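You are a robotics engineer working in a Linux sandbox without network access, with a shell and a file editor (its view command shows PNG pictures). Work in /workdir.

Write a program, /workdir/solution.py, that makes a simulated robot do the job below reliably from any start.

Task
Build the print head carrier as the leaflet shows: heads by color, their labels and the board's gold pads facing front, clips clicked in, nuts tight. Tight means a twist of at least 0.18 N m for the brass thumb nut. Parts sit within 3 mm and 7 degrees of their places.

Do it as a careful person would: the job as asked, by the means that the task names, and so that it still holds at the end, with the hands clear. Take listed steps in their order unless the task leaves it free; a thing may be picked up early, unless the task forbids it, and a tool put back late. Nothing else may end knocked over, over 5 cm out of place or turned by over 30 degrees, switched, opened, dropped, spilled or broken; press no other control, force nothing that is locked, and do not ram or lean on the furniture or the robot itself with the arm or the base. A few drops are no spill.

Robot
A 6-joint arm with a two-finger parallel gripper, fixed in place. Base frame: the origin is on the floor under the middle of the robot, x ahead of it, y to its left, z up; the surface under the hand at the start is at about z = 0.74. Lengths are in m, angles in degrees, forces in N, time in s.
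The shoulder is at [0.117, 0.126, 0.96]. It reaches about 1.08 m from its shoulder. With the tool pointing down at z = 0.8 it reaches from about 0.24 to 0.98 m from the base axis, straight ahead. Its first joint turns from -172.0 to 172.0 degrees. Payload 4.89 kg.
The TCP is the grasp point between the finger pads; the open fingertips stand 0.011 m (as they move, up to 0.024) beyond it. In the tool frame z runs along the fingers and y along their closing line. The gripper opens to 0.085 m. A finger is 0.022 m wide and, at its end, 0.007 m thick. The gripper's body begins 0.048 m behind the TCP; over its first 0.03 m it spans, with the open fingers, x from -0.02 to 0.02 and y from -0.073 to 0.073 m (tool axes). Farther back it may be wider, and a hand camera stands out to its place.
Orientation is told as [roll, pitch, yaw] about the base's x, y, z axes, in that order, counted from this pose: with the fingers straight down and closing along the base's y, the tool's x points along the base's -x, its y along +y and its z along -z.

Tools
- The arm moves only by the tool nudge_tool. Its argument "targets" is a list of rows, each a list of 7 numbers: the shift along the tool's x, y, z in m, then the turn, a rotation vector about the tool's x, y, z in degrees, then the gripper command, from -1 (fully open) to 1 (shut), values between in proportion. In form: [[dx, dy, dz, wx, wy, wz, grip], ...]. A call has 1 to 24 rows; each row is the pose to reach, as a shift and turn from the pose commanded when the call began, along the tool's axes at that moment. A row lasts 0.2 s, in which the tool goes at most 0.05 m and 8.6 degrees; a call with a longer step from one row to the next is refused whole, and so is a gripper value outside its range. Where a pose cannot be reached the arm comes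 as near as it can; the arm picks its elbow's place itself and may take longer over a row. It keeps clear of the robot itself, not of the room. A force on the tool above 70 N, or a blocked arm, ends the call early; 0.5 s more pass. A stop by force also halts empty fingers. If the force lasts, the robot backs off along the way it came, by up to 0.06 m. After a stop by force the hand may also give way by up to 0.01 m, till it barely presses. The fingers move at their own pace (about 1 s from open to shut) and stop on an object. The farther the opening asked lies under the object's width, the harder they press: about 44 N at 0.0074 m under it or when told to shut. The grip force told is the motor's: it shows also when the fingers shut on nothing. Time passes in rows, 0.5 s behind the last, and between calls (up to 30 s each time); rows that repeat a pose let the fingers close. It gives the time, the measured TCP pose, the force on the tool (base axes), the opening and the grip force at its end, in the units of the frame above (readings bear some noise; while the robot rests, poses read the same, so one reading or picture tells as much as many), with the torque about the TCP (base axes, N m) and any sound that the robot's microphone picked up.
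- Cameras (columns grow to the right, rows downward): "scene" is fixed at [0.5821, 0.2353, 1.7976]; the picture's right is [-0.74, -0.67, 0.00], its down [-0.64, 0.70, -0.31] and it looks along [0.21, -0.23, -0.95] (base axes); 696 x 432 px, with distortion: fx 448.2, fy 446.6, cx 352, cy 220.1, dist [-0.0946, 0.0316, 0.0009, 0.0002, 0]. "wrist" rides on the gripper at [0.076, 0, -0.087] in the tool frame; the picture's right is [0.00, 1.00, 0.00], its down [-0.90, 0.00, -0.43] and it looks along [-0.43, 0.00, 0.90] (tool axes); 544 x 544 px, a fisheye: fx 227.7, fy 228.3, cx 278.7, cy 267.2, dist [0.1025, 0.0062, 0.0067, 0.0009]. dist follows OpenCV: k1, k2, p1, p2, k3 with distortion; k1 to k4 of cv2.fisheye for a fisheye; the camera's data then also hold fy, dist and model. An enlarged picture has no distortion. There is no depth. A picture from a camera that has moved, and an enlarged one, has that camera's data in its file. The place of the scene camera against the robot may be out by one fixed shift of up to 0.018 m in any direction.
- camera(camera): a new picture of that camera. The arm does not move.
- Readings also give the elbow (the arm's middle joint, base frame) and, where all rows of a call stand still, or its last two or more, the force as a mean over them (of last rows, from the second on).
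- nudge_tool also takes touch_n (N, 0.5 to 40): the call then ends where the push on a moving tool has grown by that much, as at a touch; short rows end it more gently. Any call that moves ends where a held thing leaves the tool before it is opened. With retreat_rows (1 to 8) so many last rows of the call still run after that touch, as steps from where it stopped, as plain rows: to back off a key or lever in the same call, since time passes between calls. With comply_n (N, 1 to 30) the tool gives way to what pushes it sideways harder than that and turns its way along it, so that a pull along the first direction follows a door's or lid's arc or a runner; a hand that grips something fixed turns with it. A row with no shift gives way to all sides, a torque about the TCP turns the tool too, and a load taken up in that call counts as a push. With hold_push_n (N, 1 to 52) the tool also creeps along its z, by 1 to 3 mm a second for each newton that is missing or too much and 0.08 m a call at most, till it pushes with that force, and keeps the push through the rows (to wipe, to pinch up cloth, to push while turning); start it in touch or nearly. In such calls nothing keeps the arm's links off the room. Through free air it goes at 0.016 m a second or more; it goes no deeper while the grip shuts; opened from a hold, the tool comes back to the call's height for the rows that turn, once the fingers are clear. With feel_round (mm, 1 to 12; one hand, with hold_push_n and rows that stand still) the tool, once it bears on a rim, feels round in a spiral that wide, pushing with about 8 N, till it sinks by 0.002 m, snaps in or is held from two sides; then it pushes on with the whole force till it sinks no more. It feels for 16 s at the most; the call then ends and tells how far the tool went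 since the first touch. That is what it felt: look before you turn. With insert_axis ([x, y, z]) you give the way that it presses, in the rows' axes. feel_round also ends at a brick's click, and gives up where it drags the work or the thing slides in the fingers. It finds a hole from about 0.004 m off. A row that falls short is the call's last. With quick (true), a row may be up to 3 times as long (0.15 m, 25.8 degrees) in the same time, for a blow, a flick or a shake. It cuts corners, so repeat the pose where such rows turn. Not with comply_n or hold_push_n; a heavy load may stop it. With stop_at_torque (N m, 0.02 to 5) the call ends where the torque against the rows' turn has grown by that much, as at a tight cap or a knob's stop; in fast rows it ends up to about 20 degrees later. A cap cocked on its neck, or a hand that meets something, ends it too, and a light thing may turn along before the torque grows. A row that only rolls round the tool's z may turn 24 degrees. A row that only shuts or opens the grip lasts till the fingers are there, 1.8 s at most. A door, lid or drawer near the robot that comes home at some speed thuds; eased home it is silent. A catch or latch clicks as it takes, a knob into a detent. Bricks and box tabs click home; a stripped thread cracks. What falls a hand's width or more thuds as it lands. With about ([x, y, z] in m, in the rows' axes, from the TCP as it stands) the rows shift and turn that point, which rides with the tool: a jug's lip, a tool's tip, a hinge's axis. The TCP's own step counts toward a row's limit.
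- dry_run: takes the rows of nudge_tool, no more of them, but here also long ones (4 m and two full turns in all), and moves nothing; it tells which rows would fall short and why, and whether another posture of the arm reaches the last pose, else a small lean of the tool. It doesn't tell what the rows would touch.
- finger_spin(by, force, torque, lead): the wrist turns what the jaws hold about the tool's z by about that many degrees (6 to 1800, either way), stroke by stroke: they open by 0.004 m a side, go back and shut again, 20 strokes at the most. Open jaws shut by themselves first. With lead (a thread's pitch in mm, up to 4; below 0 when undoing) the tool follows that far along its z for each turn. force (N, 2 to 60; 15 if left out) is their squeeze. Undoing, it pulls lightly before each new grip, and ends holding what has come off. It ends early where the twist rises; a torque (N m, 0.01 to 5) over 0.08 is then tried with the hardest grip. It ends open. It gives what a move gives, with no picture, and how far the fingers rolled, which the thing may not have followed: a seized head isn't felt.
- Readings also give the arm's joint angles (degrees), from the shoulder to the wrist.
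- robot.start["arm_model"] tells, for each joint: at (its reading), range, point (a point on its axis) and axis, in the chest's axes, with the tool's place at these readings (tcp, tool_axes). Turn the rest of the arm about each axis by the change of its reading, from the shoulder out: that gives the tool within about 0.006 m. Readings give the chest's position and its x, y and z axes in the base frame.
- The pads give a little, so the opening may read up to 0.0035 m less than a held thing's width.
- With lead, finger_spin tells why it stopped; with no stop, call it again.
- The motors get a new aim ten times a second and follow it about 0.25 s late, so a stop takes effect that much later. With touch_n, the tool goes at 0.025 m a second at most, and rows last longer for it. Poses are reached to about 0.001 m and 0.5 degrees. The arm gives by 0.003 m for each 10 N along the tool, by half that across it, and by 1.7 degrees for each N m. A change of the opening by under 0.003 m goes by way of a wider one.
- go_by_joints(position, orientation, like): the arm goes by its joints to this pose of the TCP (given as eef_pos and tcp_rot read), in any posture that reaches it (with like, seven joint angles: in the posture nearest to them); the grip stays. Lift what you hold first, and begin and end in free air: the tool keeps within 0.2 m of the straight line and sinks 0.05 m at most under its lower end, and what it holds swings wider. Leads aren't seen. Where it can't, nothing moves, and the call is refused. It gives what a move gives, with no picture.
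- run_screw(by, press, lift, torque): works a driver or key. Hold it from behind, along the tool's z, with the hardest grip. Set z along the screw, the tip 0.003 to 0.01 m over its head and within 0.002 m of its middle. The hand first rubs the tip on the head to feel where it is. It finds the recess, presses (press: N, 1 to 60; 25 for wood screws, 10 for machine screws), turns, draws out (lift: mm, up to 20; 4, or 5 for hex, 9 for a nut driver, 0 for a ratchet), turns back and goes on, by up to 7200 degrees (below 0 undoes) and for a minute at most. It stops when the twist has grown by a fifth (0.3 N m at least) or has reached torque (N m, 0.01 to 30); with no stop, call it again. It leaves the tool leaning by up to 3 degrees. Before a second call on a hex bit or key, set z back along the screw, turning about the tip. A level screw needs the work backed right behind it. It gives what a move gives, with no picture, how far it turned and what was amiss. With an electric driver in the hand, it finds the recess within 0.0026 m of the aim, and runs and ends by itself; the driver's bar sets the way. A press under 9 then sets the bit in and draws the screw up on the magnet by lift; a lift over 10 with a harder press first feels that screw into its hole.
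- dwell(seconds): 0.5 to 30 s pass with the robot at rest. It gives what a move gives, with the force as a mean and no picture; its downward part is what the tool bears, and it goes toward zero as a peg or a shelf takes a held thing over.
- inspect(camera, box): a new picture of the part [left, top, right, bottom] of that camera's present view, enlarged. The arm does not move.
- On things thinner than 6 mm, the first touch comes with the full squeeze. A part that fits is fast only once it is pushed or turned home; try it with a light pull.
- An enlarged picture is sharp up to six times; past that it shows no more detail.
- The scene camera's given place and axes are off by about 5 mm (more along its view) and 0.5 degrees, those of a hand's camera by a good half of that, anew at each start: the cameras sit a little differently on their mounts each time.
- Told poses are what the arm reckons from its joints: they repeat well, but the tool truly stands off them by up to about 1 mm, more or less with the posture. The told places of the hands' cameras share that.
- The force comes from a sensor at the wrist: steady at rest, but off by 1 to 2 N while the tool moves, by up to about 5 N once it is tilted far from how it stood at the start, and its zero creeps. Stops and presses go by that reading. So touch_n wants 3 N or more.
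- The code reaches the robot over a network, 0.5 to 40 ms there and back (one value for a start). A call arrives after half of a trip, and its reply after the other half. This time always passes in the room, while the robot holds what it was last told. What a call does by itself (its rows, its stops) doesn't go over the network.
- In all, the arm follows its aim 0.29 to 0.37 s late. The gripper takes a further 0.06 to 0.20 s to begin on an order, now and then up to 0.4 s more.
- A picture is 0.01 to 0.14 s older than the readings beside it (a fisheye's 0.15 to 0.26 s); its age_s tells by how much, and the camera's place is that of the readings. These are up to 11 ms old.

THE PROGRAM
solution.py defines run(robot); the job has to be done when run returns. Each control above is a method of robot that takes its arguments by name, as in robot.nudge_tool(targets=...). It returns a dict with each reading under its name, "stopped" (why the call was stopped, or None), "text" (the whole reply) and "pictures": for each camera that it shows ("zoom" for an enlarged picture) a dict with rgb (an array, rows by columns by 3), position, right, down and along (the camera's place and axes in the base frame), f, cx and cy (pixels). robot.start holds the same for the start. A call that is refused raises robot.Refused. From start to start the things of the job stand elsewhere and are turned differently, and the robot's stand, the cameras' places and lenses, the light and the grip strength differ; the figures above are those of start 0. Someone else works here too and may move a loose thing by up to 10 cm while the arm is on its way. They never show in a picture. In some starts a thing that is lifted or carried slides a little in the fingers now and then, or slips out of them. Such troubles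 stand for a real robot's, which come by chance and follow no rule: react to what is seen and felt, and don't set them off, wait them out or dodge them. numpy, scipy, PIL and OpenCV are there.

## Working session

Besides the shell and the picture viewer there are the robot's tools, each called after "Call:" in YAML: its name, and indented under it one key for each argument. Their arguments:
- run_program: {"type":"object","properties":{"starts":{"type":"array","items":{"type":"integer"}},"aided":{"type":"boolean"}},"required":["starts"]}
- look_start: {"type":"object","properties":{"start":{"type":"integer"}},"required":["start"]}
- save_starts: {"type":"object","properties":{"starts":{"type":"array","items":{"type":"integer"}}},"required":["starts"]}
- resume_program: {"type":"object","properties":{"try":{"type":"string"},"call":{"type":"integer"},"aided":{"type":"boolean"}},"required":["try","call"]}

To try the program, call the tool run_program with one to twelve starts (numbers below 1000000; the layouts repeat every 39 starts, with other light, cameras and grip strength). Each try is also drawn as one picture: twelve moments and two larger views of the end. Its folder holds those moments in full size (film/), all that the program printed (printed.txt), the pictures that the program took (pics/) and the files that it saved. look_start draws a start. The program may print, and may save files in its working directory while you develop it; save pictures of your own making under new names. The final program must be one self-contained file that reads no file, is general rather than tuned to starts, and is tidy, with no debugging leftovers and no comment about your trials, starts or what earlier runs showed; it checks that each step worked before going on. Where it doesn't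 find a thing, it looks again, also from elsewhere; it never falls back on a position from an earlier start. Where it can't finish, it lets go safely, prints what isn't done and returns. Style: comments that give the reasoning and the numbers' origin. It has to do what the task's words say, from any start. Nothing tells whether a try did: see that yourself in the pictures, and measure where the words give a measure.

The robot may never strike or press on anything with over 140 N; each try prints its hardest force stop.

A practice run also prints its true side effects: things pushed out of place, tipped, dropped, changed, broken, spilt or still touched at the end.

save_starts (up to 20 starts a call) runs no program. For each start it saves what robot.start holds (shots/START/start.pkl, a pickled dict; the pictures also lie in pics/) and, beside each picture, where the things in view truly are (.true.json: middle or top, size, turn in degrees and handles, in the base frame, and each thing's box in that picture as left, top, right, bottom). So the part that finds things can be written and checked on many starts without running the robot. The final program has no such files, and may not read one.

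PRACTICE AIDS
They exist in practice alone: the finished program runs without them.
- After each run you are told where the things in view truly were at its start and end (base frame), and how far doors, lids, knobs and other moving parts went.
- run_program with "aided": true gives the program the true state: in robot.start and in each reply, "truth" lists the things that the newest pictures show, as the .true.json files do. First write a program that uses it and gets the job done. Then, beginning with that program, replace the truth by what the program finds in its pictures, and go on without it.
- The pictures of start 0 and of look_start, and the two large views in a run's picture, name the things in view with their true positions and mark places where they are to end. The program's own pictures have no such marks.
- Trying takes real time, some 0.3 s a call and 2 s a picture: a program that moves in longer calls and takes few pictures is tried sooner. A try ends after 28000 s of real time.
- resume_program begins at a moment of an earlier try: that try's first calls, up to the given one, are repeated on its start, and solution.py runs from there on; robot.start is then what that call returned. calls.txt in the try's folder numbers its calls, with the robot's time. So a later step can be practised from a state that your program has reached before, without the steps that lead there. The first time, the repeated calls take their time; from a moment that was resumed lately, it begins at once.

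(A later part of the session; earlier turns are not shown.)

```bash
cd /workdir; cat src/10_geometry.py src/20_things.py
```

```text
import itertools
from functools import cached_property
from operator import itemgetter

import cv2
import numpy as np
from scipy.ndimage import gaussian_filter1d, map_coordinates
from scipy.spatial.transform import Rotation

# ---------------------------------------------------------------------------
# Geometry. Lengths are in mm, angles in degrees, poses are 4 x 4 matrices.
# ---------------------------------------------------------------------------

X, Y, Z = np.eye(3)
TABLE = 740.0  # height of the bench top, from the task


def pose(axes=np.eye(3), place=(0, 0, 0)):
    result = np.eye(4)
    result[:3, :3], result[:3, 3] = axes, place
    return result


def shift(*place):
    return pose(place=np.ravel(place))


def turn(axis, angle):
    return pose(Rotation.from_rotvec(axis * float(angle), degrees=True).as_matrix())


def twist(six):
    """The pose given by a shift and a rotation vector."""
    return pose(Rotation.from_rotvec(six[3:], degrees=True).as_matrix(), six[:3])


def untwist(frame):
    return np.r_[frame[:3, 3], Rotation.from_matrix(frame[:3, :3]).as_rotvec(degrees=True)]


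def inv(frame):
    return pose(frame[:3, :3].T, -frame[:3, :3].T @ frame[:3, 3])


def moved(frame, points):
    return np.asarray(points, float) @ frame[:3, :3].T + frame[:3, 3]


def norm(vector):
    return np.linalg.norm(vector, axis=-1)


def unit(vector):
    return vector / np.maximum(norm(vector), 1e-9)[..., None]


def apart(a, b):
    """Distance and angle between two poses."""
    six = untwist(inv(a) @ b)
    return norm(six[:3]), norm(six[3:])


def heading(frame):
    return np.degrees(np.arctan2(frame[1, 0], frame[0, 0]))


def on_table(x, y, yaw):
    return shift(x, y, TABLE) @ turn(Z, yaw)


def corners(box):
    """The corners of a box given as (x0, x1, y0, y1, z0, z1)."""
    return np.array(list(itertools.product(box[0:2], box[2:4], box[4:6])), float)


class Solid:
    """A set of boxes in space, for tests of room and of sight."""

    def __init__(self, middle, axes, half):
        self.middle, self.axes, self.half = middle, axes, half

    @staticmethod
    def of(boxes, frame=np.eye(4)):
        boxes = np.array(boxes, float).reshape(-1, 3, 2)
        return Solid(moved(frame, boxes.mean(2)), np.tile(frame[:3, :3], (len(boxes), 1, 1)),
                     abs(boxes[:, :, 1] - boxes[:, :, 0]) / 2)

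    @staticmethod
    def join(solids):
        solids = [Solid.of([])] + list(solids)
        return Solid(*(np.concatenate([getattr(s, key) for s in solids])
                       for key in ("middle", "axes", "half")))

    def gap(self, other, most=30.0):
        """Room between two solids by separating axes, up to `most`; below 0 they overlap."""
        offset = other.middle[None] - self.middle[:, None]
        i, j = np.nonzero(norm(offset) - norm(self.half)[:, None] - norm(other.half)[None] < most)
        if not len(i):
            return most
        a, b = self.axes[i].transpose(0, 2, 1), other.axes[j].transpose(0, 2, 1)
        ways = np.concatenate([a, b, np.cross(a[:, :, None], b[:, None]).reshape(-1, 9, 3)], 1)
        ways = unit(np.where(norm(ways)[..., None] > 1e-3, ways, a[:, :1]))
        room = (abs(ways @ offset[i, j][..., None])
                - abs(ways @ self.axes[i]) @ self.half[i][..., None]
                - abs(ways @ other.axes[j]) @ other.half[j][..., None])
        return min(most, room.max(1).min())

    def beneath(self, points, radius):
        """Which points have a box within `radius` of the plumb line through them."""
        offset = (points[:, None] - self.middle) * [1, 1, 0]
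        outside = abs(np.einsum("pbi,bij->pbj", offset, self.axes)) - self.half
        return norm(np.maximum(outside, 0)).min(1) < radius

    def seen_in(self, frame):
        """The same boxes in the axes of a frame."""
        return Solid(moved(inv(frame), self.middle), frame[:3, :3].T @ self.axes, self.half)

    def holds(self, points, margin=0.0):
        inside = np.zeros(len(points), bool)
        for middle, axes, half in zip(self.middle, self.axes, self.half):
            inside |= (abs((points - middle) @ axes) < half + margin).all(1)
        return inside

    def lowest(self):
        return (self.middle[:, 2] - (abs(self.axes[:, 2]) * self.half).sum(1)).min()

    def hides(self, eye, points, margin=0.3):
        """Which points are hidden from the eye; the margin keeps a box off its own edges."""
        hidden = np.zeros(len(points), bool)
        for middle, axes, half in zip(self.middle, self.axes, self.half - margin):
            start = (points - middle) @ axes
            way = (eye - points) @ axes + 1e-9
            low, high = (-half - start) / way, (half - start) / way
            enter, leave = np.minimum(low, high).max(1), np.maximum(low, high).min(1)
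            hidden |= (enter < leave) & (leave > 0) & (enter < 1)
        return hidden


class Shape:
    """A rigid thing: boxes that take up room, and short pieces of edge that show in pictures."""

    def __init__(self, piece=4.0):
        self.piece, self.boxes, self.rows = piece, [], []

    @staticmethod
    def of(boxes):
        shape = Shape()
        shape.boxes = list(boxes)
        return shape.done()

    def line(self, a, b, face, other=None, radius=0.0):
        """An edge between two faces with these normals, or a marking on one face."""
        a, b = np.array(a, float), np.array(b, float)
        trim = min(radius + 0.7, norm(b - a) / 4) / norm(b - a)  # corners blur: leave them out
        cuts = np.linspace(trim, 1 - trim, 1 + max(1, round(norm(b - a) / self.piece)))
        for s, t in zip(cuts, cuts[1:]):
            self.rows.append(np.r_[a + s * (b - a), a + t * (b - a), face,
                                   face if other is None else other, radius])
        return self

    def ring(self, points, face):
        for a, b in zip(points, np.roll(points, -1, 0)):
            self.line(a, b, face)
        return self

    def circle(self, middle, axis, radius, rim=False):
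        """A hole's mouth or, with `rim`, the end of a cylinder."""
        across = np.roll(axis, 1)
        angles = np.linspace(0, 2 * np.pi, 25 if rim else 11)
        out = np.outer(np.cos(angles), across) + np.outer(np.sin(angles), np.cross(axis, across))
        ends = middle + out * radius / np.cos(angles[1] / 2) ** (2 / 3)  # chords straddle the arc
        for k in range(len(angles) - 1):
            side = unit(out[k] + out[k + 1]) if rim else axis
            self.rows.append(np.r_[ends[k], ends[k + 1], axis, side, 0])
        return self

    def drum(self, radius, low, high):
        """An upright cylinder."""
        out = [turn(Z, angle)[:3, 0] for angle in np.arange(0, 360, 15)]
        for a, b in zip(out, np.roll(out, 1, 0)):
            self.line(*(radius * unit(a + b) + z * Z for z in (low, high)), a, b)
        return self.circle(low * Z, -Z, radius, rim=True).circle(high * Z, Z, radius, rim=True)

    def block(self, *box):
        self.boxes.append(box)
        return self

    def box(self, *box, radius=0.6, foot=True):
        """A box with rounded edges; without `foot` its lower edges don't show."""
        limits = np.sort(np.reshape(box, (3, 2)), axis=1)
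        for along, (s, t) in itertools.product(range(3), itertools.product((0, 1), repeat=2)):
            i, j = (along + 1) % 3, (along + 2) % 3
            ends = np.zeros((2, 3))
            ends[:, along], ends[:, i], ends[:, j] = limits[along], limits[i, s], limits[j, t]
            if foot or ends[:, 2].max() > limits[2, 0]:
                self.line(*ends, np.eye(3)[i] * (2 * s - 1), np.eye(3)[j] * (2 * t - 1), radius)
        return self.block(*limits.ravel())

    def done(self):
        self.rows, self.solid = np.array(self.rows), Solid.of(self.boxes)
        self.points = np.concatenate([corners(box) for box in self.boxes])
        self.low, self.high = self.points.min(0), self.points.max(0)
        self.size, self.middle = self.high - self.low, (self.high + self.low) / 2
        return self

    def at(self, frame):
        return Solid.of(self.boxes, frame)

    @cached_property
    def skin(self):
        """Points all over the surface, about the middle, and their normals times their areas."""
        rows = []
        for (k, box), axis, side in itertools.product(enumerate(self.boxes), range(3), (0, 1)):
            limits, normal = np.reshape(box, (3, 2)), np.eye(3)[axis] * (2 * side - 1)
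            cuts = [np.linspace(a, b, 2 * int(np.clip((b - a) / 4, 1, 8)) + 1)[1::2] for a, b in limits]
            cuts[axis] = [limits[axis, side]]
            face = np.array(list(itertools.product(*cuts)))
            area = np.prod(np.delete(np.ptp(limits, axis=1), axis)) / len(face)
            buried = self.solid.holds(face + 0.1 * normal) | Solid.of(self.boxes[:k]).holds(face, 0.1)
            rows += [(point - self.middle, area * normal) for point in face[~buried]]
        return np.swapaxes(rows, 0, 1)

    def seen_from(self, eye):
        """The ends of the edge pieces that face the eye, and which of them are outline.

        A rounded edge shows as outline where the line of sight grazes it, else at its middle.
        """
        ends, first, second, radius = np.split(self.rows, [6, 9, 12], axis=1)
        ends = ends.reshape(-1, 2, 3)
        sight = unit(eye - ends.mean(1))
        facing = np.c_[(sight * first).sum(1), (sight * second).sum(1)]
        outline = (facing.max(1) > 0) & (facing.min(1) <= 0)
        graze = unit(np.cross(ends[:, 1] - ends[:, 0], sight))
        graze *= np.sign((graze * (first + second)).sum(1))[:, None]
        out = np.where(outline[:, None], graze, unit(first + second))
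        smooth = abs((first * second).sum(1) - 0.95) < 0.04  # a drum's side shows only as outline
        shown = (facing.max(1) > 0.05) & (outline | ~smooth) & ~self.solid.hides(eye, ends.mean(1))
        ends = ends + (radius * (out - first - second))[:, None]
        return ends[shown], outline[shown]


# ---------------------------------------------------------------------------
# The carrier and its parts, as measured in close-up pictures.
# Carrier frame: x to the right seen from the front, y to the back, z up from the bench.
# Part frame: the origin is the middle of the underside; the axes are the carrier's once fitted.
# ---------------------------------------------------------------------------

DECK, RIM, BAY_RIM, BLOCK_TOP, STUD_TIP, POST_TOP, PIN_TIP = 24, 32.6, 57.8, 44, 57, 88, 97
PLAY = 0.35  # between a part and each wall of its pocket
PATCHES = {"black": -36, "cyan": -12, "magenta": 12, "yellow": 36}  # x of each head's bay
PATCH_Y, PATCH_Z = -59.6, 44.1  # the colour patches on the bays' front wall


def centred(x, y, low, high, at=(0, 0)):
    return at[0] - x / 2, at[0] + x / 2, at[1] - y / 2, at[1] + y / 2, low, high


def rectangle(box):
    """The corners, in turn, of a box that is flat along one axis."""
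    points = np.unique(corners(box), axis=0)
    return points[[0, 1, 3, 2]]


class Rest:
    """A way for a part to rest: its pose on the bench at yaw 0, how it looks, and the box to hold."""

    def __init__(self, frame, shape, colours, hold):
        self.frame, self.shape, self.colours, self.hold = frame, shape, colours, hold
        self.tipped = round(1 - frame[2, 2])  # 0 upright, 1 lying, 2 upside down
        self.period = 360 if self.tipped == 1 else 180  # the yaw after which its outline repeats


class Kind:
    """What is known about one kind of part.

    hold: the box that the pads squeeze.
    tips: how high the fingertips stay over its underside when it is fitted, and on the bench.
    turns: the turns about z after which it looks and fits the same.
    marks: the edges of what tells its sides apart.
    flips: the turns about x after which it is the same.
    """

    def __init__(self, name, colour, shape, hold, tips, turns=(0, 180), marks=None, flips=(0,)):
        self.name, self.colour, self.shape, self.hold = name, colour, shape.done(), hold
        self.tips, self.turns, self.marks = tips, turns, marks and marks.block(*hold).done()
        self.symmetries = [shift(shape.middle) @ turn(Z, yaw) @ turn(X, flip) @ shift(-shape.middle)
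                           for yaw in turns for flip in flips]
        self.rests = [Rest(np.eye(4), shape, (colour,), hold)]  # upright first, then as it may land
        for tip in (turn(X, 90), turn(X, -90), turn(Y, 90), turn(Y, -90), turn(X, 180)):
            *base, height = abs(moved(tip, shape.size))
            known = any((rest.frame @ same)[2, :3] @ tip[2, :3] > 0.99
                        for rest in self.rests for same in self.symmetries)
            if height < 3.5 * min(base) and not known:
                self.rests.append(self.tipped_by(tip))

    def tipped_by(self, tip, hold=None):
        """The rest in which the part, turned like this, just touches the bench."""
        frame = tip @ shift(-self.shape.middle)
        return Rest(shift(0, 0, -self.shape.at(frame).lowest()) @ frame, self.shape, (self.colour,), hold or self.hold)

    def righter(self, rest):
        """The rests that are a quarter turn nearer to upright."""
        return [other for other in self.rests if other.tipped == rest.tipped - 1]

    def alike(self, a, b):
        """Whether two poses face the same way, as far as this kind's symmetry goes."""
        return any(apart(a @ same, b)[1] < 20 for same in self.symmetries)


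def bored_block(name, colour, length, radius):
    """A bearing or the felt: 20 by 20, with the rod's bore above its middle."""
    body = centred(length, 20, 0, 20)
    shape, marks = Shape(3).box(*body, radius=radius), Shape()
    for edges, s in itertools.product((shape, marks), (1, -1)):
        edges.circle(np.array([s * length / 2, 0, 13.5]), s * X, 4.35)
    return Kind(name, colour, shape, body, (10.5, 3), marks=marks)


def pronged_clip(name, colour, x, y, shoulder, top, prong):
    """A block with two prongs on top; their inner edges tell its top from its underside."""
    shape, marks = Shape(3).box(*centred(x, y, 0, shoulder), radius=0.8), Shape()
    for s in (1, -1):
        shape.box(*centred(x, prong, shoulder, top, (0, s * (y - prong) / 2)), radius=0.8, foot=False)
        marks.line(*((t * x / 2, s * (y / 2 - prong), top) for t in (1, -1)), Z, -s * Y, 0.8)
    return Kind(name, colour, shape, centred(x, y, 0, top), (10.5, 3), marks=marks)


def holed(shape, pitch, radius, top):
    for x in {pitch / 2, -pitch / 2}:
        shape.circle(np.array([x, 0, top]), Z, radius).circle(x * X, -Z, radius)
    return shape


def nut_faces(shape):
    """A plain bore on top; underneath, the bore's chamfer and the hub, of which only the side shows."""
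    for angle, z in itertools.product(range(0, 360, 20), (0, 6)):
        side, along = turn(Z, angle)[:3, :2].T
        shape.line(*(7.9 * side + s * along + z * Z for s in (-2, 2)), side)
    return shape.circle(16 * Z, Z, 3.25).circle(0 * Z, -Z, 4.3)


def patches(*boxes):
    """The borders of flat patches, each on the side of a part that it faces."""
    shape = Shape()
    for box in boxes:
        points = rectangle(box)
        shape.ring(points, (np.ptp(points, axis=0) == 0) * np.sign(points[0]))
    return shape


def print_head(colour):
    body = centred(20, 44, 0, 64)
    label, contacts = centred(16, 0, 34, 61, (0, -22.2)), centred(14, 0, 12, 38, (0, 22.1))
    # Its fingertips stay above the board, which stands right behind the heads.
    return Kind(colour + " print head", colour, Shape(5).box(*body, radius=0.8), body, (48, 30), (0,),
                patches(label, contacts))


BEARING = bored_block("rod bearing", "bronze", 18, 0.9)
FELT = bored_block("oil felt", "felt", 14, 1.2)
COVER = Kind("bearing cover", "white",
             holed(Shape(6).box(*centred(132, 28, 0, 6), radius=0.5)
                   .box(*centred(56, 16, 6, 18), radius=1, foot=False), 108, 3.5, 6),
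             centred(56, 16, 6, 18), (7.5, 7.5))
# On its side it leans on its grip, by atan(6 / 12) past a right angle. Toppled, it is held by its plate.
COVER.rests[1:] = [COVER.tipped_by(turn(X, angle), COVER.shape.boxes[0]) for angle in (116.6, 180)]
# A knurled drum on a hub; three crossed boxes stand in for the room that it takes up.
NUT = Kind("brass thumb nut", "brass",
           nut_faces(Shape(3).drum(12.8, 5.8, 16).block(*centred(24, 9, 6, 16)).block(*centred(9, 24, 6, 16))
                     .block(*centred(18, 18, 6, 16)).block(*centred(11, 11, 0, 6))),
           centred(25.6, 25.6, 6, 16), (7, 3), tuple(range(0, 360, 30)), nut_faces(Shape()))
ANCHOR = Kind("belt anchor", "orange", Shape(3).box(*centred(32, 12, 0, 21)), centred(32, 12, 0, 21), (10.5, 3),
              marks=patches(*(centred(1.6, 8, 21.8, 21.8, (3.2 * k, 0)) for k in range(-3, 4))))  # ribs
CLAMP = pronged_clip("cable clamp", "teal", 14, 30, 18, 24, 4)
FORK = pronged_clip("encoder fork", "purple", 16, 22, 17, 27, 8)
SENSOR = Kind("line sensor", "red",
              Shape(3).box(*centred(14, 14, 0, 24), radius=0.8).block(*centred(6, 6, 24, 27.5)),
              centred(14, 14, 0, 24), (10.5, 3), (0, 90, 180, 270), Shape().circle(24 * Z, Z, 5))  # its lens
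BOARD = Kind("contact board", "green", Shape(5).box(*centred(96, 2, 0, 46), radius=0.3),
             centred(96, 2, 0, 46), (33, 30), (0,),
             patches(*(centred(4, 0, z - 2.5, z + 2.5, (x + dx, -1.2))  # pads in front, chips behind
                       for x in PATCHES.values() for dx in (-3.5, 3.5) for z in (25, 33)),
                     *(centred(14, 0, 31, 41, (x, 2.5)) for x in (-22, 22))))
HEADS = [print_head(colour) for colour in PATCHES]
LATCH = Kind("latch bar", "black", holed(Shape(6).box(*centred(132, 18, 0, 15), radius=0.6), 116, 3.6, 15),
             centred(132, 18, 0, 15), (3, 3), flips=(0, 180))
# The board's wooden stand, in the frame of the board that stands in it.
STAND = Shape.of([centred(70, 44, -6, 0)] + [centred(70, 12, 0, 12, (0, y)) for y in (-7.5, 7.5)])
IN_STAND = Rest(shift(0, 0, 6), Shape(5).box(*BOARD.hold, radius=0.3).box(*STAND.boxes[0], radius=1)
                .box(*centred(70, 27, 0, 12), radius=1, foot=False).done(), ("green", "wood"), BOARD.hold)


class Seat:
    """Where a part belongs, how far over that it first meets its guide, and whether it clicks."""

    def __init__(self, kind, x, y, z=DECK, mouth=RIM, clicks=False, bias=0.0):
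        self.kind, self.frame, self.entry, self.clicks = kind, shift(x, y, z), mouth - z, clicks
        self.bias = bias


# In the leaflet's order.
SEATS = ([Seat(BEARING, -28, 24), Seat(FELT, 0, 24), Seat(BEARING, 28, 24),
          Seat(COVER, 0, 24, BLOCK_TOP, STUD_TIP)]
         + [Seat(NUT, x, 24, BLOCK_TOP + 6, STUD_TIP) for x in (-54, 54)]
         + [Seat(ANCHOR, 0, 64, clicks=True), Seat(CLAMP, 86, -14, clicks=True),
            Seat(SENSOR, -86, -52, clicks=True), Seat(FORK, -86, -8, clicks=True),
            Seat(BOARD, 0, -7, mouth=56)]
         + [Seat(kind, PATCHES[kind.colour], -34, mouth=BAY_RIM, clicks=True, bias=-0.7) for kind in HEADS]
         + [Seat(LATCH, 0, -34, POST_TOP, PIN_TIP, clicks=True)])


def carrier_shape(fine):
    """The carrier. Its rims have edges only 1.5 mm apart, so a first, rough fit leaves them out."""
    shape = Shape(7).box(*centred(229.4, 167.4, 0, 6), radius=1)
    for box in ((-100, 100, -64, 6), (-66, 66, 6, 42), (-22, 22, 42, 76)):
        shape.ring(rectangle((*box, DECK, DECK)), Z).block(*box, DECK - 4, DECK)
    shape.ring(rectangle((-40, 40, -81, -69, 6, 6)), Z)  # the label
    for x in PATCHES.values():
        shape.ring(rectangle(centred(18, 0, PATCH_Z - 8.2, PATCH_Z + 8.2, (x, PATCH_Y))), -Y)
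    for s in (1, -1):
        shape.box(*centred(10, 14, DECK, POST_TOP, (58 * s, -34)), radius=0.8, foot=False)
        shape.box(*centred(14, 20, DECK, BLOCK_TOP, (54 * s, 24)), radius=0.8, foot=False)
        shape.block(*centred(6, 6, POST_TOP, PIN_TIP, (58 * s, -34)))
        shape.block(*centred(6, 6, BLOCK_TOP, STUD_TIP, (54 * s, 24)))
        shape.block(*centred(10, 3, DECK, 44, (68 * s, -34)))  # the post's rib
        shape.block(*centred(9, 10.2, DECK, 56, (47 * s, -7)))  # the board's guide
    shape.block(-51, 51, -59.3, -56.4, DECK, BAY_RIM).block(-49, 49, -11.6, -9, DECK, RIM - 1)
    for x in range(-48, 49, 24):
        shape.block(*centred(3.3, 44.7, DECK, BAY_RIM - 1, (x, -34)))
    for seat in SEATS:
        if seat.entry == RIM - DECK:
            (x, y), at = seat.kind.shape.size[:2] + 2 * PLAY, seat.frame[:2, 3]
            for s in (1, -1):  # walls 3 mm thick, chamfered by 1.4 mm inside
                shape.block(*centred(3, y + 6, DECK, RIM - 0.5, at + [s * (x + 3) / 2, 0]))
                shape.block(*centred(x + 6, 3, DECK, RIM - 0.5, at + [0, s * (y + 3) / 2]))
            for grown, z in ((6, RIM), (2.8, RIM), (0, RIM - 1.4)) if fine else ():
                shape.ring(rectangle(centred(x + grown, y + grown, z, z, at)), Z)
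    return shape.done()


ROUGH_CARRIER, CARRIER = carrier_shape(False), carrier_shape(True)


# The leaflet leans back by 35 degrees or more; it is given 30, and 15 mm to spare at each side.
LEAFLET_WIDTH = 432
LEAFLET = Shape().block(-231, 231, -3, 30, -10, 310).block(-231, 231, 20, 140, 0, 100).done()
LEAFLET_LEAN = turn(X, -30)
# The carrier is screwed to the middle of the bench, which has a wall along its right edge.
BENCH = (-610, 610, -400, 420)
WALL = (BENCH[1] - 10, 900, -900, 900, -100, 1200)
```

```bash
cd /workdir; cat src/30_arm.py src/40_sight.py src/45_eye.py
```

```text
# ---------------------------------------------------------------------------
# The arm and its hand
# ---------------------------------------------------------------------------

DOWN = pose(np.diag([-1.0, 1.0, -1.0]))  # the tool at roll = pitch = yaw = 0
FULL_OPENING = 85.0
# The hand camera's nominal place and axes (right, down, along) in the tool frame.
MOUNT = pose(np.array([Y, unit(np.array([-0.9027, 0, -0.4303])),
                       unit(np.array([-0.4303, 0, 0.9027]))]).T, (76.4, 0, -86.2))


def tool_pose(place, yaw, lean=0.0):
    """The tool at this place; a lean above 0 swings the fingers away from the camera's side."""
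    return shift(place) @ turn(Z, yaw) @ turn(Y, -lean) @ DOWN


def fingertip(opening):
    """How far the fingertips stand beyond the TCP: they move on an arc (from side views)."""
    return np.interp(opening, [0, 21, 34, 55, 70, 85], [24.5, 24.2, 23.3, 20.5, 16.7, 11.0])


def hand_boxes(opening):
    """The hand in the tool frame (from side views): pads first, then links, body, camera, plug."""
    y, tip = opening / 2, fingertip(opening)
    finger = [(-11, 11, y, y + 7.3, tip - 37.5, tip),
              (-8, 8, y + 7, y + 14, tip - 43, tip - 7),
              (-15, 15, y, min(y + 37, 76), tip - 55, tip - 41),
              (-19, 19, y / 2, min(y + 49, 76), tip - 72, tip - 55),
              (-20, 20, 0, min(y + 63, 76), tip - 115, tip - 72)]
    return ([(a, b, s * c, s * d, e, f) for a, b, c, d, e, f in finger for s in (1, -1)]
            + [(-40, 40, -40, 40, -190, -86), (60, 102, -16, 16, -130, -80),
               (-56, -30, -16, 16, -140, -80)])


class Kinematics:
    """Closed-form kinematics of the arm in its elbow-up posture, sized from arm_model."""

    def __init__(self, start):
        model = start["arm_model"]
        point, axis = 1000 * np.array(model["point"]), np.array(model["axis"])
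        self.base = 1000 * np.array(start["chest position"]) + point[0]
        self.upper = norm(np.cross(point[3] - point[1], axis[1]))
        self.fore = norm(np.cross(point[4] - point[3], axis[1]))
        self.aside = (point[5] - point[0]) @ axis[1]
        self.link = abs((point[6] - point[5]) @ axis[5])
        self.tool = (1000 * np.array(model["tcp"]) - point[5]) @ axis[6]
        self.roll_limit = model["range"][6][1] - 3

    def wrist(self, place, way):
        """For a TCP and tool axis: the last joints' crossing, the arm plane's normal, axis 5."""
        cross = place - self.tool * way
        x, y, _ = cross - self.base
        swing = np.arctan2(y, x) - np.arcsin(min(1.0, self.aside / np.hypot(x, y)))
        normal = np.array([-np.sin(swing), np.cos(swing), 0])
        return cross, normal, unit(np.cross(way, normal))

    def roll(self, tool):
        """The last joint's angle."""
        way = tool[:3, 2]
        fifth = self.wrist(tool[:3, 3], way)[2]
        return np.degrees(np.arctan2(tool[:3, 1] @ fifth, tool[:3, 1] @ np.cross(fifth, way)))

    def span(self, tool):
        """How far the upper arm and the forearm have to reach; 0 near the wrist's singularity."""
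        cross, normal, fifth = self.wrist(tool[:3, 3], tool[:3, 2])
        return norm(cross - self.link * fifth - self.aside * normal - self.base) * (abs(tool[:3, 2] @ normal) < 0.85)

    def spare(self, tool):
        """How much reach is left at this pose; below 0 the arm can't take it."""
        if abs(self.roll(tool)) > self.roll_limit:
            return -100.0
        span = self.span(tool)
        return min(self.upper + self.fore - span, span - 190)  # the elbow's stop is at a span of 120

    def links(self, tool):
        """The wrist's housings (about 90 mm across) and the forearm's end, as boxes."""
        way = tool[:3, 2]
        cross, normal, fifth = self.wrist(tool[:3, 3], way)
        second = pose(np.c_[fifth, np.cross(way, fifth), way], cross)
        first = pose(np.c_[fifth, normal, np.cross(fifth, normal)], cross - self.link * fifth)
        return Solid.join([Solid.of([(-55, 60, -45, 45, -45, 55)], second),
                           Solid.of([(-45, 45, -190, 60, -45, 45)], first)])

    def coordinates(self, tool):
        """Place, yaw and lean; the yaw is counted so that going by it never passes the roll's stop."""
        _, _, z, w = Rotation.from_matrix((tool @ DOWN)[:3, :3]).as_quat()
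        x, y, _ = tool[:3, 3] - self.base
        yaw, bearing = np.degrees([2 * np.arctan2(z, w), np.arctan2(y, x)])
        yaw += 360 * round((bearing - self.roll(tool) - yaw) / 360)
        return np.r_[tool[:3, 3], yaw, untwist(turn(Z, -yaw) @ tool @ DOWN)[3:5]]

    def between(self, a, b, step, swing=8.0):
        """Poses from a to b on a straight line; a part in a leaning grasp stays upright on it."""
        first = self.coordinates(a)
        change = self.coordinates(b) - first
        count = int(max(norm(change[:3]) / step, (abs(change[3]) + norm(change[4:])) / swing)) + 1
        return [shift(c[:3]) @ turn(Z, c[3]) @ twist([0, 0, 0, *c[4:], 0]) @ DOWN
                for c in first + np.outer(np.arange(1, count + 1) / count, change)]


class Hand:
    """Drives the arm to poses in the base frame; nudge_tool itself only takes relative rows."""

    def __init__(self, robot):
        self.robot, self.arm = robot, Kinematics(robot.start)
        self.reply, self.grip = robot.start, FULL_OPENING
        self.bias = np.zeros(3)  # from the pose readings to the frame of the camera's told places
        self.heard = ""
        self.aim = self.measured

    @property
    def measured(self):
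        axes = Rotation.from_euler("xyz", self.reply["tcp_rot"], degrees=True).as_matrix()
        return pose(axes, 1000 * np.array(self.reply["eef_pos"]) + self.bias) @ DOWN

    @property
    def opening(self):
        return 1000 * self.reply["opening"]

    @property
    def force(self):
        return np.array(self.reply["contact_force"])

    def note(self, reply, poses=()):
        """Takes in a reply. Rows count from the aim, which a stop or a short row resets."""
        self.reply, stopped = reply, reply["stopped"]
        self.heard += reply.get("heard") or ""
        measured = self.measured
        if len(poses) and stopped and "on the row's line" in stopped:
            way = [a @ twist(s * untwist(inv(a) @ b)) for a, b in zip([self.aim, *poses], poses)
                   for s in np.linspace(0, 1, 11)]
            self.aim = min(way, key=lambda p: norm(p[:3, 3] - measured[:3, 3]))
        elif stopped or not len(poses):
            self.aim = measured
        elif norm(self.force) > 4:  # the arm gives under load, so its pose says little of the aim
            self.aim = poses[-1]
        else:
            distance, angle = apart(poses[-1], measured)
            # Poses are reached to about 0.3 mm; a blend is better than either aim or reading.
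            share = 1 if distance > 2 or angle > 1 else 0.4
            self.aim = poses[-1] @ twist(share * untwist(inv(poses[-1]) @ measured))
        return reply

    def rows(self, poses, grip=None, **options):
        """Runs through the poses in one call, a row each; tells whether the arm got to the last."""
        self.grip = self.grip if grip is None else grip
        command = float(np.clip(1 - 2 * self.grip / FULL_OPENING, -1, 1))
        targets = [[*map(float, untwist(inv(self.aim) @ p) / [1000, 1000, 1000, 1, 1, 1]), command]
                   for p in poses]
        reply = self.note(self.robot.nudge_tool(targets=targets, **options), poses)
        return not reply["stopped"] and "out of reach" not in reply["text"]

    def go(self, *stations, step=42.0, grip=None, **options):
        """Goes on straight lines through the stations; a repeated last row lets the arm settle."""
        poses = [self.aim]
        for station in stations:
            poses += self.arm.between(poses[-1], station, step)
        calls = [poses[k:k + 20] for k in range(1, len(poses), 20)]  # each under half a turn
        return all(self.rows(part + part[-1:], grip, **options) for part in calls)

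        return self.rows([self.aim] * 2, opening)


# ---------------------------------------------------------------------------
# Pictures, and fitting shapes to their edges
# ---------------------------------------------------------------------------

class View:
    """An enlarged (hence undistorted) picture of the hand camera."""

    def __init__(self, picture, tool, opening):
        self.rgb, self.focal = picture["rgb"], picture["f"]
        self.centre = np.array([picture["cx"], picture["cy"]])
        axes = Rotation.from_matrix(np.c_[picture["right"], picture["down"], picture["along"]])
        self.told = pose(axes.as_matrix(), 1000 * np.array(picture["position"]))
        self.camera, self.tool, self.opening = self.told, tool, opening
        self.hand = Solid.of(hand_boxes(opening)[:11], inv(MOUNT))
        # The square root evens out the grain between light and shade.
        self.tone = cv2.GaussianBlur(16 * np.sqrt(self.rgb.astype(np.float32) + 4), (0, 0), 0.6)

    @property
    def eye(self):
        return self.camera[:3, 3]

    def pixels(self, seen):
        """Pixels of points given in the camera's frame."""
        return self.focal * seen[..., :2] / np.maximum(seen[..., 2:], 1.0) + self.centre

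    def project(self, points):
        return self.pixels(moved(inv(self.camera), points))

    def sample(self, image, points):
        """The values of an image of this view at points in space; 0 outside of it."""
        return map_coordinates(image, np.moveaxis(self.project(points)[..., ::-1], -1, 0), order=0)

    def inside(self, pixels, margin=4):
        return ((pixels > margin) & (pixels < np.array(self.rgb.shape[1::-1]) - margin)).all(-1)

    def on_plane(self, pixels, height):
        rays = np.concatenate([(pixels - self.centre) / self.focal,
                               np.ones(np.shape(pixels)[:-1] + (1,))], -1) @ self.camera[:3, :3].T
        return self.eye + rays * ((height - self.eye[2]) / np.minimum(rays[..., 2:], -1e-3))

    def scale(self, point):
        """Pixels per mm at a point."""
        return self.focal / max(moved(inv(self.camera), point)[2], 1.0)

    @property
    def table_scale(self):
        """Pixels per mm on the bench, as far as the camera's height tells."""
        return 0.9 * self.focal / (self.eye[2] - TABLE)

    def cover(self, shape, frame, origin=(0, 0), size=None):
        """A mask of the pixels that a shape takes up, in the picture or a part of it."""
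        mask = np.zeros(self.rgb.shape[:2] if size is None else size, np.uint8)
        for box in (self.project(moved(frame, shape.points)) - origin).reshape(-1, 8, 2):
            hull = cv2.convexHull(np.int32(8 * np.clip(box, -3000, 3000)))
            cv2.fillConvexPoly(mask, hull, 1, shift=3)
        return mask

    @cached_property
    def tints(self):
        """Per pixel, log red/green, log green/blue and log brightness, less the bench's nearby.

        Taken against the bench, they hardly depend on the lamp, the camera or the arm's shadow.
        """
        red, green, blue = cv2.split(np.log(cv2.GaussianBlur(self.rgb + np.float32(12), (0, 0), 0.8)))
        raw = np.dstack([red - green, green - blue, (red + green + blue) / 3])
        small = raw[::4, ::4]
        even = norm(small - cv2.blur(small, (5, 5))) < 0.04
        tan = even & (small[..., 0] > -0.06) & (small[..., 0] < 0.35) & (abs(small[..., 1] - 0.3) < 0.22)
        usual = np.median(small[tan] if tan.any() else small.reshape(-1, 3), axis=0)
        bench = np.float32(even & (abs(small - usual) < [0.05, 0.12, 0.9]).all(-1))
        # The felt has nearly the bench's colour, so patches of its size don't count as bench.
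        width = 2 * int(3 * self.table_scale) + 1
        bench = cv2.morphologyEx(bench, cv2.MORPH_OPEN, np.ones((width, width), np.uint8))[..., None]
        sums = np.dstack([small * bench, bench])
        sums = cv2.GaussianBlur(sums, (0, 0), 3) + 0.03 * cv2.GaussianBlur(sums, (0, 0), 12)
        sums += 1e-4 * np.append(usual, 1).astype(np.float32)
        return raw - cv2.resize(sums[..., :3] / sums[..., 3:], raw.shape[1::-1])

    def slopes(self, ends, reach):
        """The contrast across pieces of edge (two pixels each), up to `reach` pixels aside.

        Colours are averaged along the piece first, which brings faint edges out of the grain.
        """
        along = ends[:, 1] - ends[:, 0]
        normal = unit(np.c_[-along[:, 1], along[:, 0]])
        offsets = np.arange(-np.ceil(reach) - 2, np.ceil(reach) + 2.1, 0.5)
        grid = (ends[:, 0, None, None] + np.linspace(0, 1, 8)[:, None, None] * along[:, None, None]
                + offsets[:, None] * normal[:, None, None]).astype(np.float32)
        colours = cv2.remap(self.tone, grid.reshape(len(ends), -1, 2), None, cv2.INTER_LINEAR,
                            borderMode=cv2.BORDER_REPLICATE).reshape(len(ends), 8, -1, 3).mean(1)
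        return offsets, normal, 2 * norm(gaussian_filter1d(colours, 1.0, axis=1, order=1))

    def edges(self, ends, reach):
        """For each piece, the likeliest edge's pixel, the piece's normal and a weight up to 1."""
        offsets, normal, slope = self.slopes(ends, reach)
        peak = (slope >= np.roll(slope, 1, 1)) & (slope > np.roll(slope, -1, 1))
        # Beyond a clear contrast, nearness counts for more than strength.
        merit = (peak * np.minimum(slope, 12 + 0.1 * slope) * np.exp(-(offsets / reach) ** 2)
                 * (abs(offsets) <= reach))
        best, rows = np.clip(merit.argmax(1), 1, len(offsets) - 2), np.arange(len(ends))
        before, at, after = (slope[rows, best + k] for k in (-1, 0, 1))
        found = offsets[best] + 0.25 * (before - after) / np.minimum(before - 2 * at + after, -1e-6)
        weight = (merit.max(1) > 0) * np.clip((at - 2) / 8, 0, 1)  # the grain's slope is about 2
        return ends.mean(1) + found[:, None] * normal, normal, weight

    def slide(self, shape, frame, reach):
        """The level shift, up to about `reach` mm, that lays a shape best on edges, and how well."""
        middle = moved(frame, shape.middle)
        ends = self.project(moved(frame, shape.seen_from(moved(inv(frame), self.eye))[0]))
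        ends, reach = ends[self.inside(ends).all(1)], reach * self.scale(middle)
        if not len(ends):
            return np.zeros(3), 0.0
        offsets, normal, slope = self.slopes(ends, reach)
        slope = gaussian_filter1d(np.minimum(slope, 12), 2.0, axis=1)
        steps = np.array(list(itertools.product(np.linspace(-reach, reach, 41), repeat=2)))
        steps = steps[norm(steps) <= reach]
        merit = slope[np.arange(len(ends)), np.int32(2 * (steps @ normal.T - offsets[0]) + 0.5)].mean(1)
        return self.on_plane(self.project(middle) + steps[merit.argmax()], middle[2]) - middle, merit.max()


def fit(shape, views, place, spread, reaches, blockers=None, inner=0.4, start=0.0):
    """Fits a shape to the edges in the views, by Gauss-Newton steps with ever shorter reach.

    place(values, k) gives the shape's pose in the frame of camera k; the values are expected
    within `spread` of 0. blockers[k] is what stands in the way, in that camera's frame.
    Edges inside the outline count by `inner`. Gives the values and the support: the share of
    the outline that lies on an edge, half of it counted in the direction where that share is
    least, so that a bar's long sides can't vouch for its ends.
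    """
    spread = np.array(spread, float)
    values, support = np.zeros(len(spread)) + start, 0.0
    for reach in reaches:
        pieces = []
        for k, view in enumerate(views):
            frame = place(values, k)
            ends, outline = shape.seen_from(inv(frame)[:3, 3])
            seen = moved(frame, ends)
            pixels = view.pixels(seen)
            keep = view.inside(pixels).all(1) & (norm(pixels[:, 1] - pixels[:, 0]) > 1)
            if blockers:
                keep &= ~blockers[k].hides(np.zeros(3), seen.mean(1), -0.3)
            if keep.sum() < 4:
                continue
            middle, scale = ends[keep].mean(1), view.focal / seen[keep, :, 2].mean()
            found, normal, weight = view.edges(pixels[keep], max(1.5, reach * scale))
            per_mm = max(scale, 2.0)  # coarser pictures can't place an edge any better

            def miss(trial):
                return ((view.pixels(moved(place(trial, k), middle)) - found) * normal).sum(1)

            now = miss(values)
            slope = np.array([miss(values + 0.01 * e) - now for e in np.eye(len(values))]).T / 0.01
            pieces.append((slope / per_mm, now / per_mm, weight, outline[keep], normal))
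        if not pieces:
            return values, 0.0
        slope, miss_mm, weight, outline, normal = map(np.concatenate, zip(*pieces))
        step = np.zeros(len(values))
        for _ in range(6):  # Cauchy weights drop wrong matches; a good one is off by 0.25 mm
            left = miss_mm + slope @ step
            trust = (weight * np.where(outline, 1, inner) / 0.25 ** 2
                     / (1 + (left / (0.35 * reach)) ** 2))
            step = -np.linalg.solve((slope.T * trust) @ slope + np.diag(spread ** -2),
                                    (slope.T * trust) @ miss_mm + values / spread ** 2)
        values = values + step
        hit = (abs(miss_mm + slope @ step) < 0.4) * np.minimum(2 * weight, 1)
        angles = np.radians(range(0, 180, 15))
        facing = (normal[outline] @ [np.cos(angles), np.sin(angles)]) ** 2
        shares = hit[outline] @ facing / np.maximum(facing.sum(0), 2)
        support = (shares.min() + hit[outline].sum() / max(outline.sum(), 8)) / 2
    return values, support


class Eye:
    """The hand camera, with the error of its mount once that is known."""

    def __init__(self, hand):
        self.hand, self.lens = hand, hand.robot.start["pictures"]["wrist"]
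        self.error = np.eye(4)  # the true camera in the frame of the told one
        self.biases = []

    @property
    def mount(self):
        return MOUNT @ self.error

    def shoot(self, box):
        reply = self.hand.robot.inspect(camera="wrist", box=[int(round(v)) for v in box])
        view = View(reply["pictures"]["zoom"], self.hand.aim, self.hand.opening)
        view.camera = view.told @ self.error
        self.biases.append((view.told @ inv(MOUNT))[:3, 3] - 1000 * np.array(self.hand.reply["eef_pos"]))
        self.hand.bias = np.mean(self.biases, axis=0)
        dbg("bias", self.biases[-1], self.hand.bias) if len(self.biases) % 10 == 0 else 0  #DBG
        return view

    def wide(self):
        """The widest window that the hand leaves free: about 60 degrees, above the fingers."""
        x, y = self.lens["cx"], self.lens["cy"]
        return self.shoot([x - 108, y - 160, x + 108, y + 32])

    def at(self, points, margin=8):
        """A window round the points; 92 pixels is the sixfold enlargement that is still sharp."""
        seen = moved(inv(self.hand.aim @ self.mount), points)
        angle = np.minimum(np.arctan2(norm(seen[:, :2]), seen[:, 2]), 0.95)[:, None]
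        bent = angle * np.polyval([*self.lens["dist"][::-1], 1], angle ** 2) * unit(seen[:, :2])
        pixels = bent * [self.lens["f"], self.lens["fy"]] + [self.lens["cx"], self.lens["cy"]]
        middle = (pixels.max(0) + pixels.min(0)) / 2
        half = np.maximum(np.ptp(pixels, axis=0) / 2 + margin, 40)
        return self.shoot(np.clip([*(middle - half), *(middle + half)], 0, 543))
```

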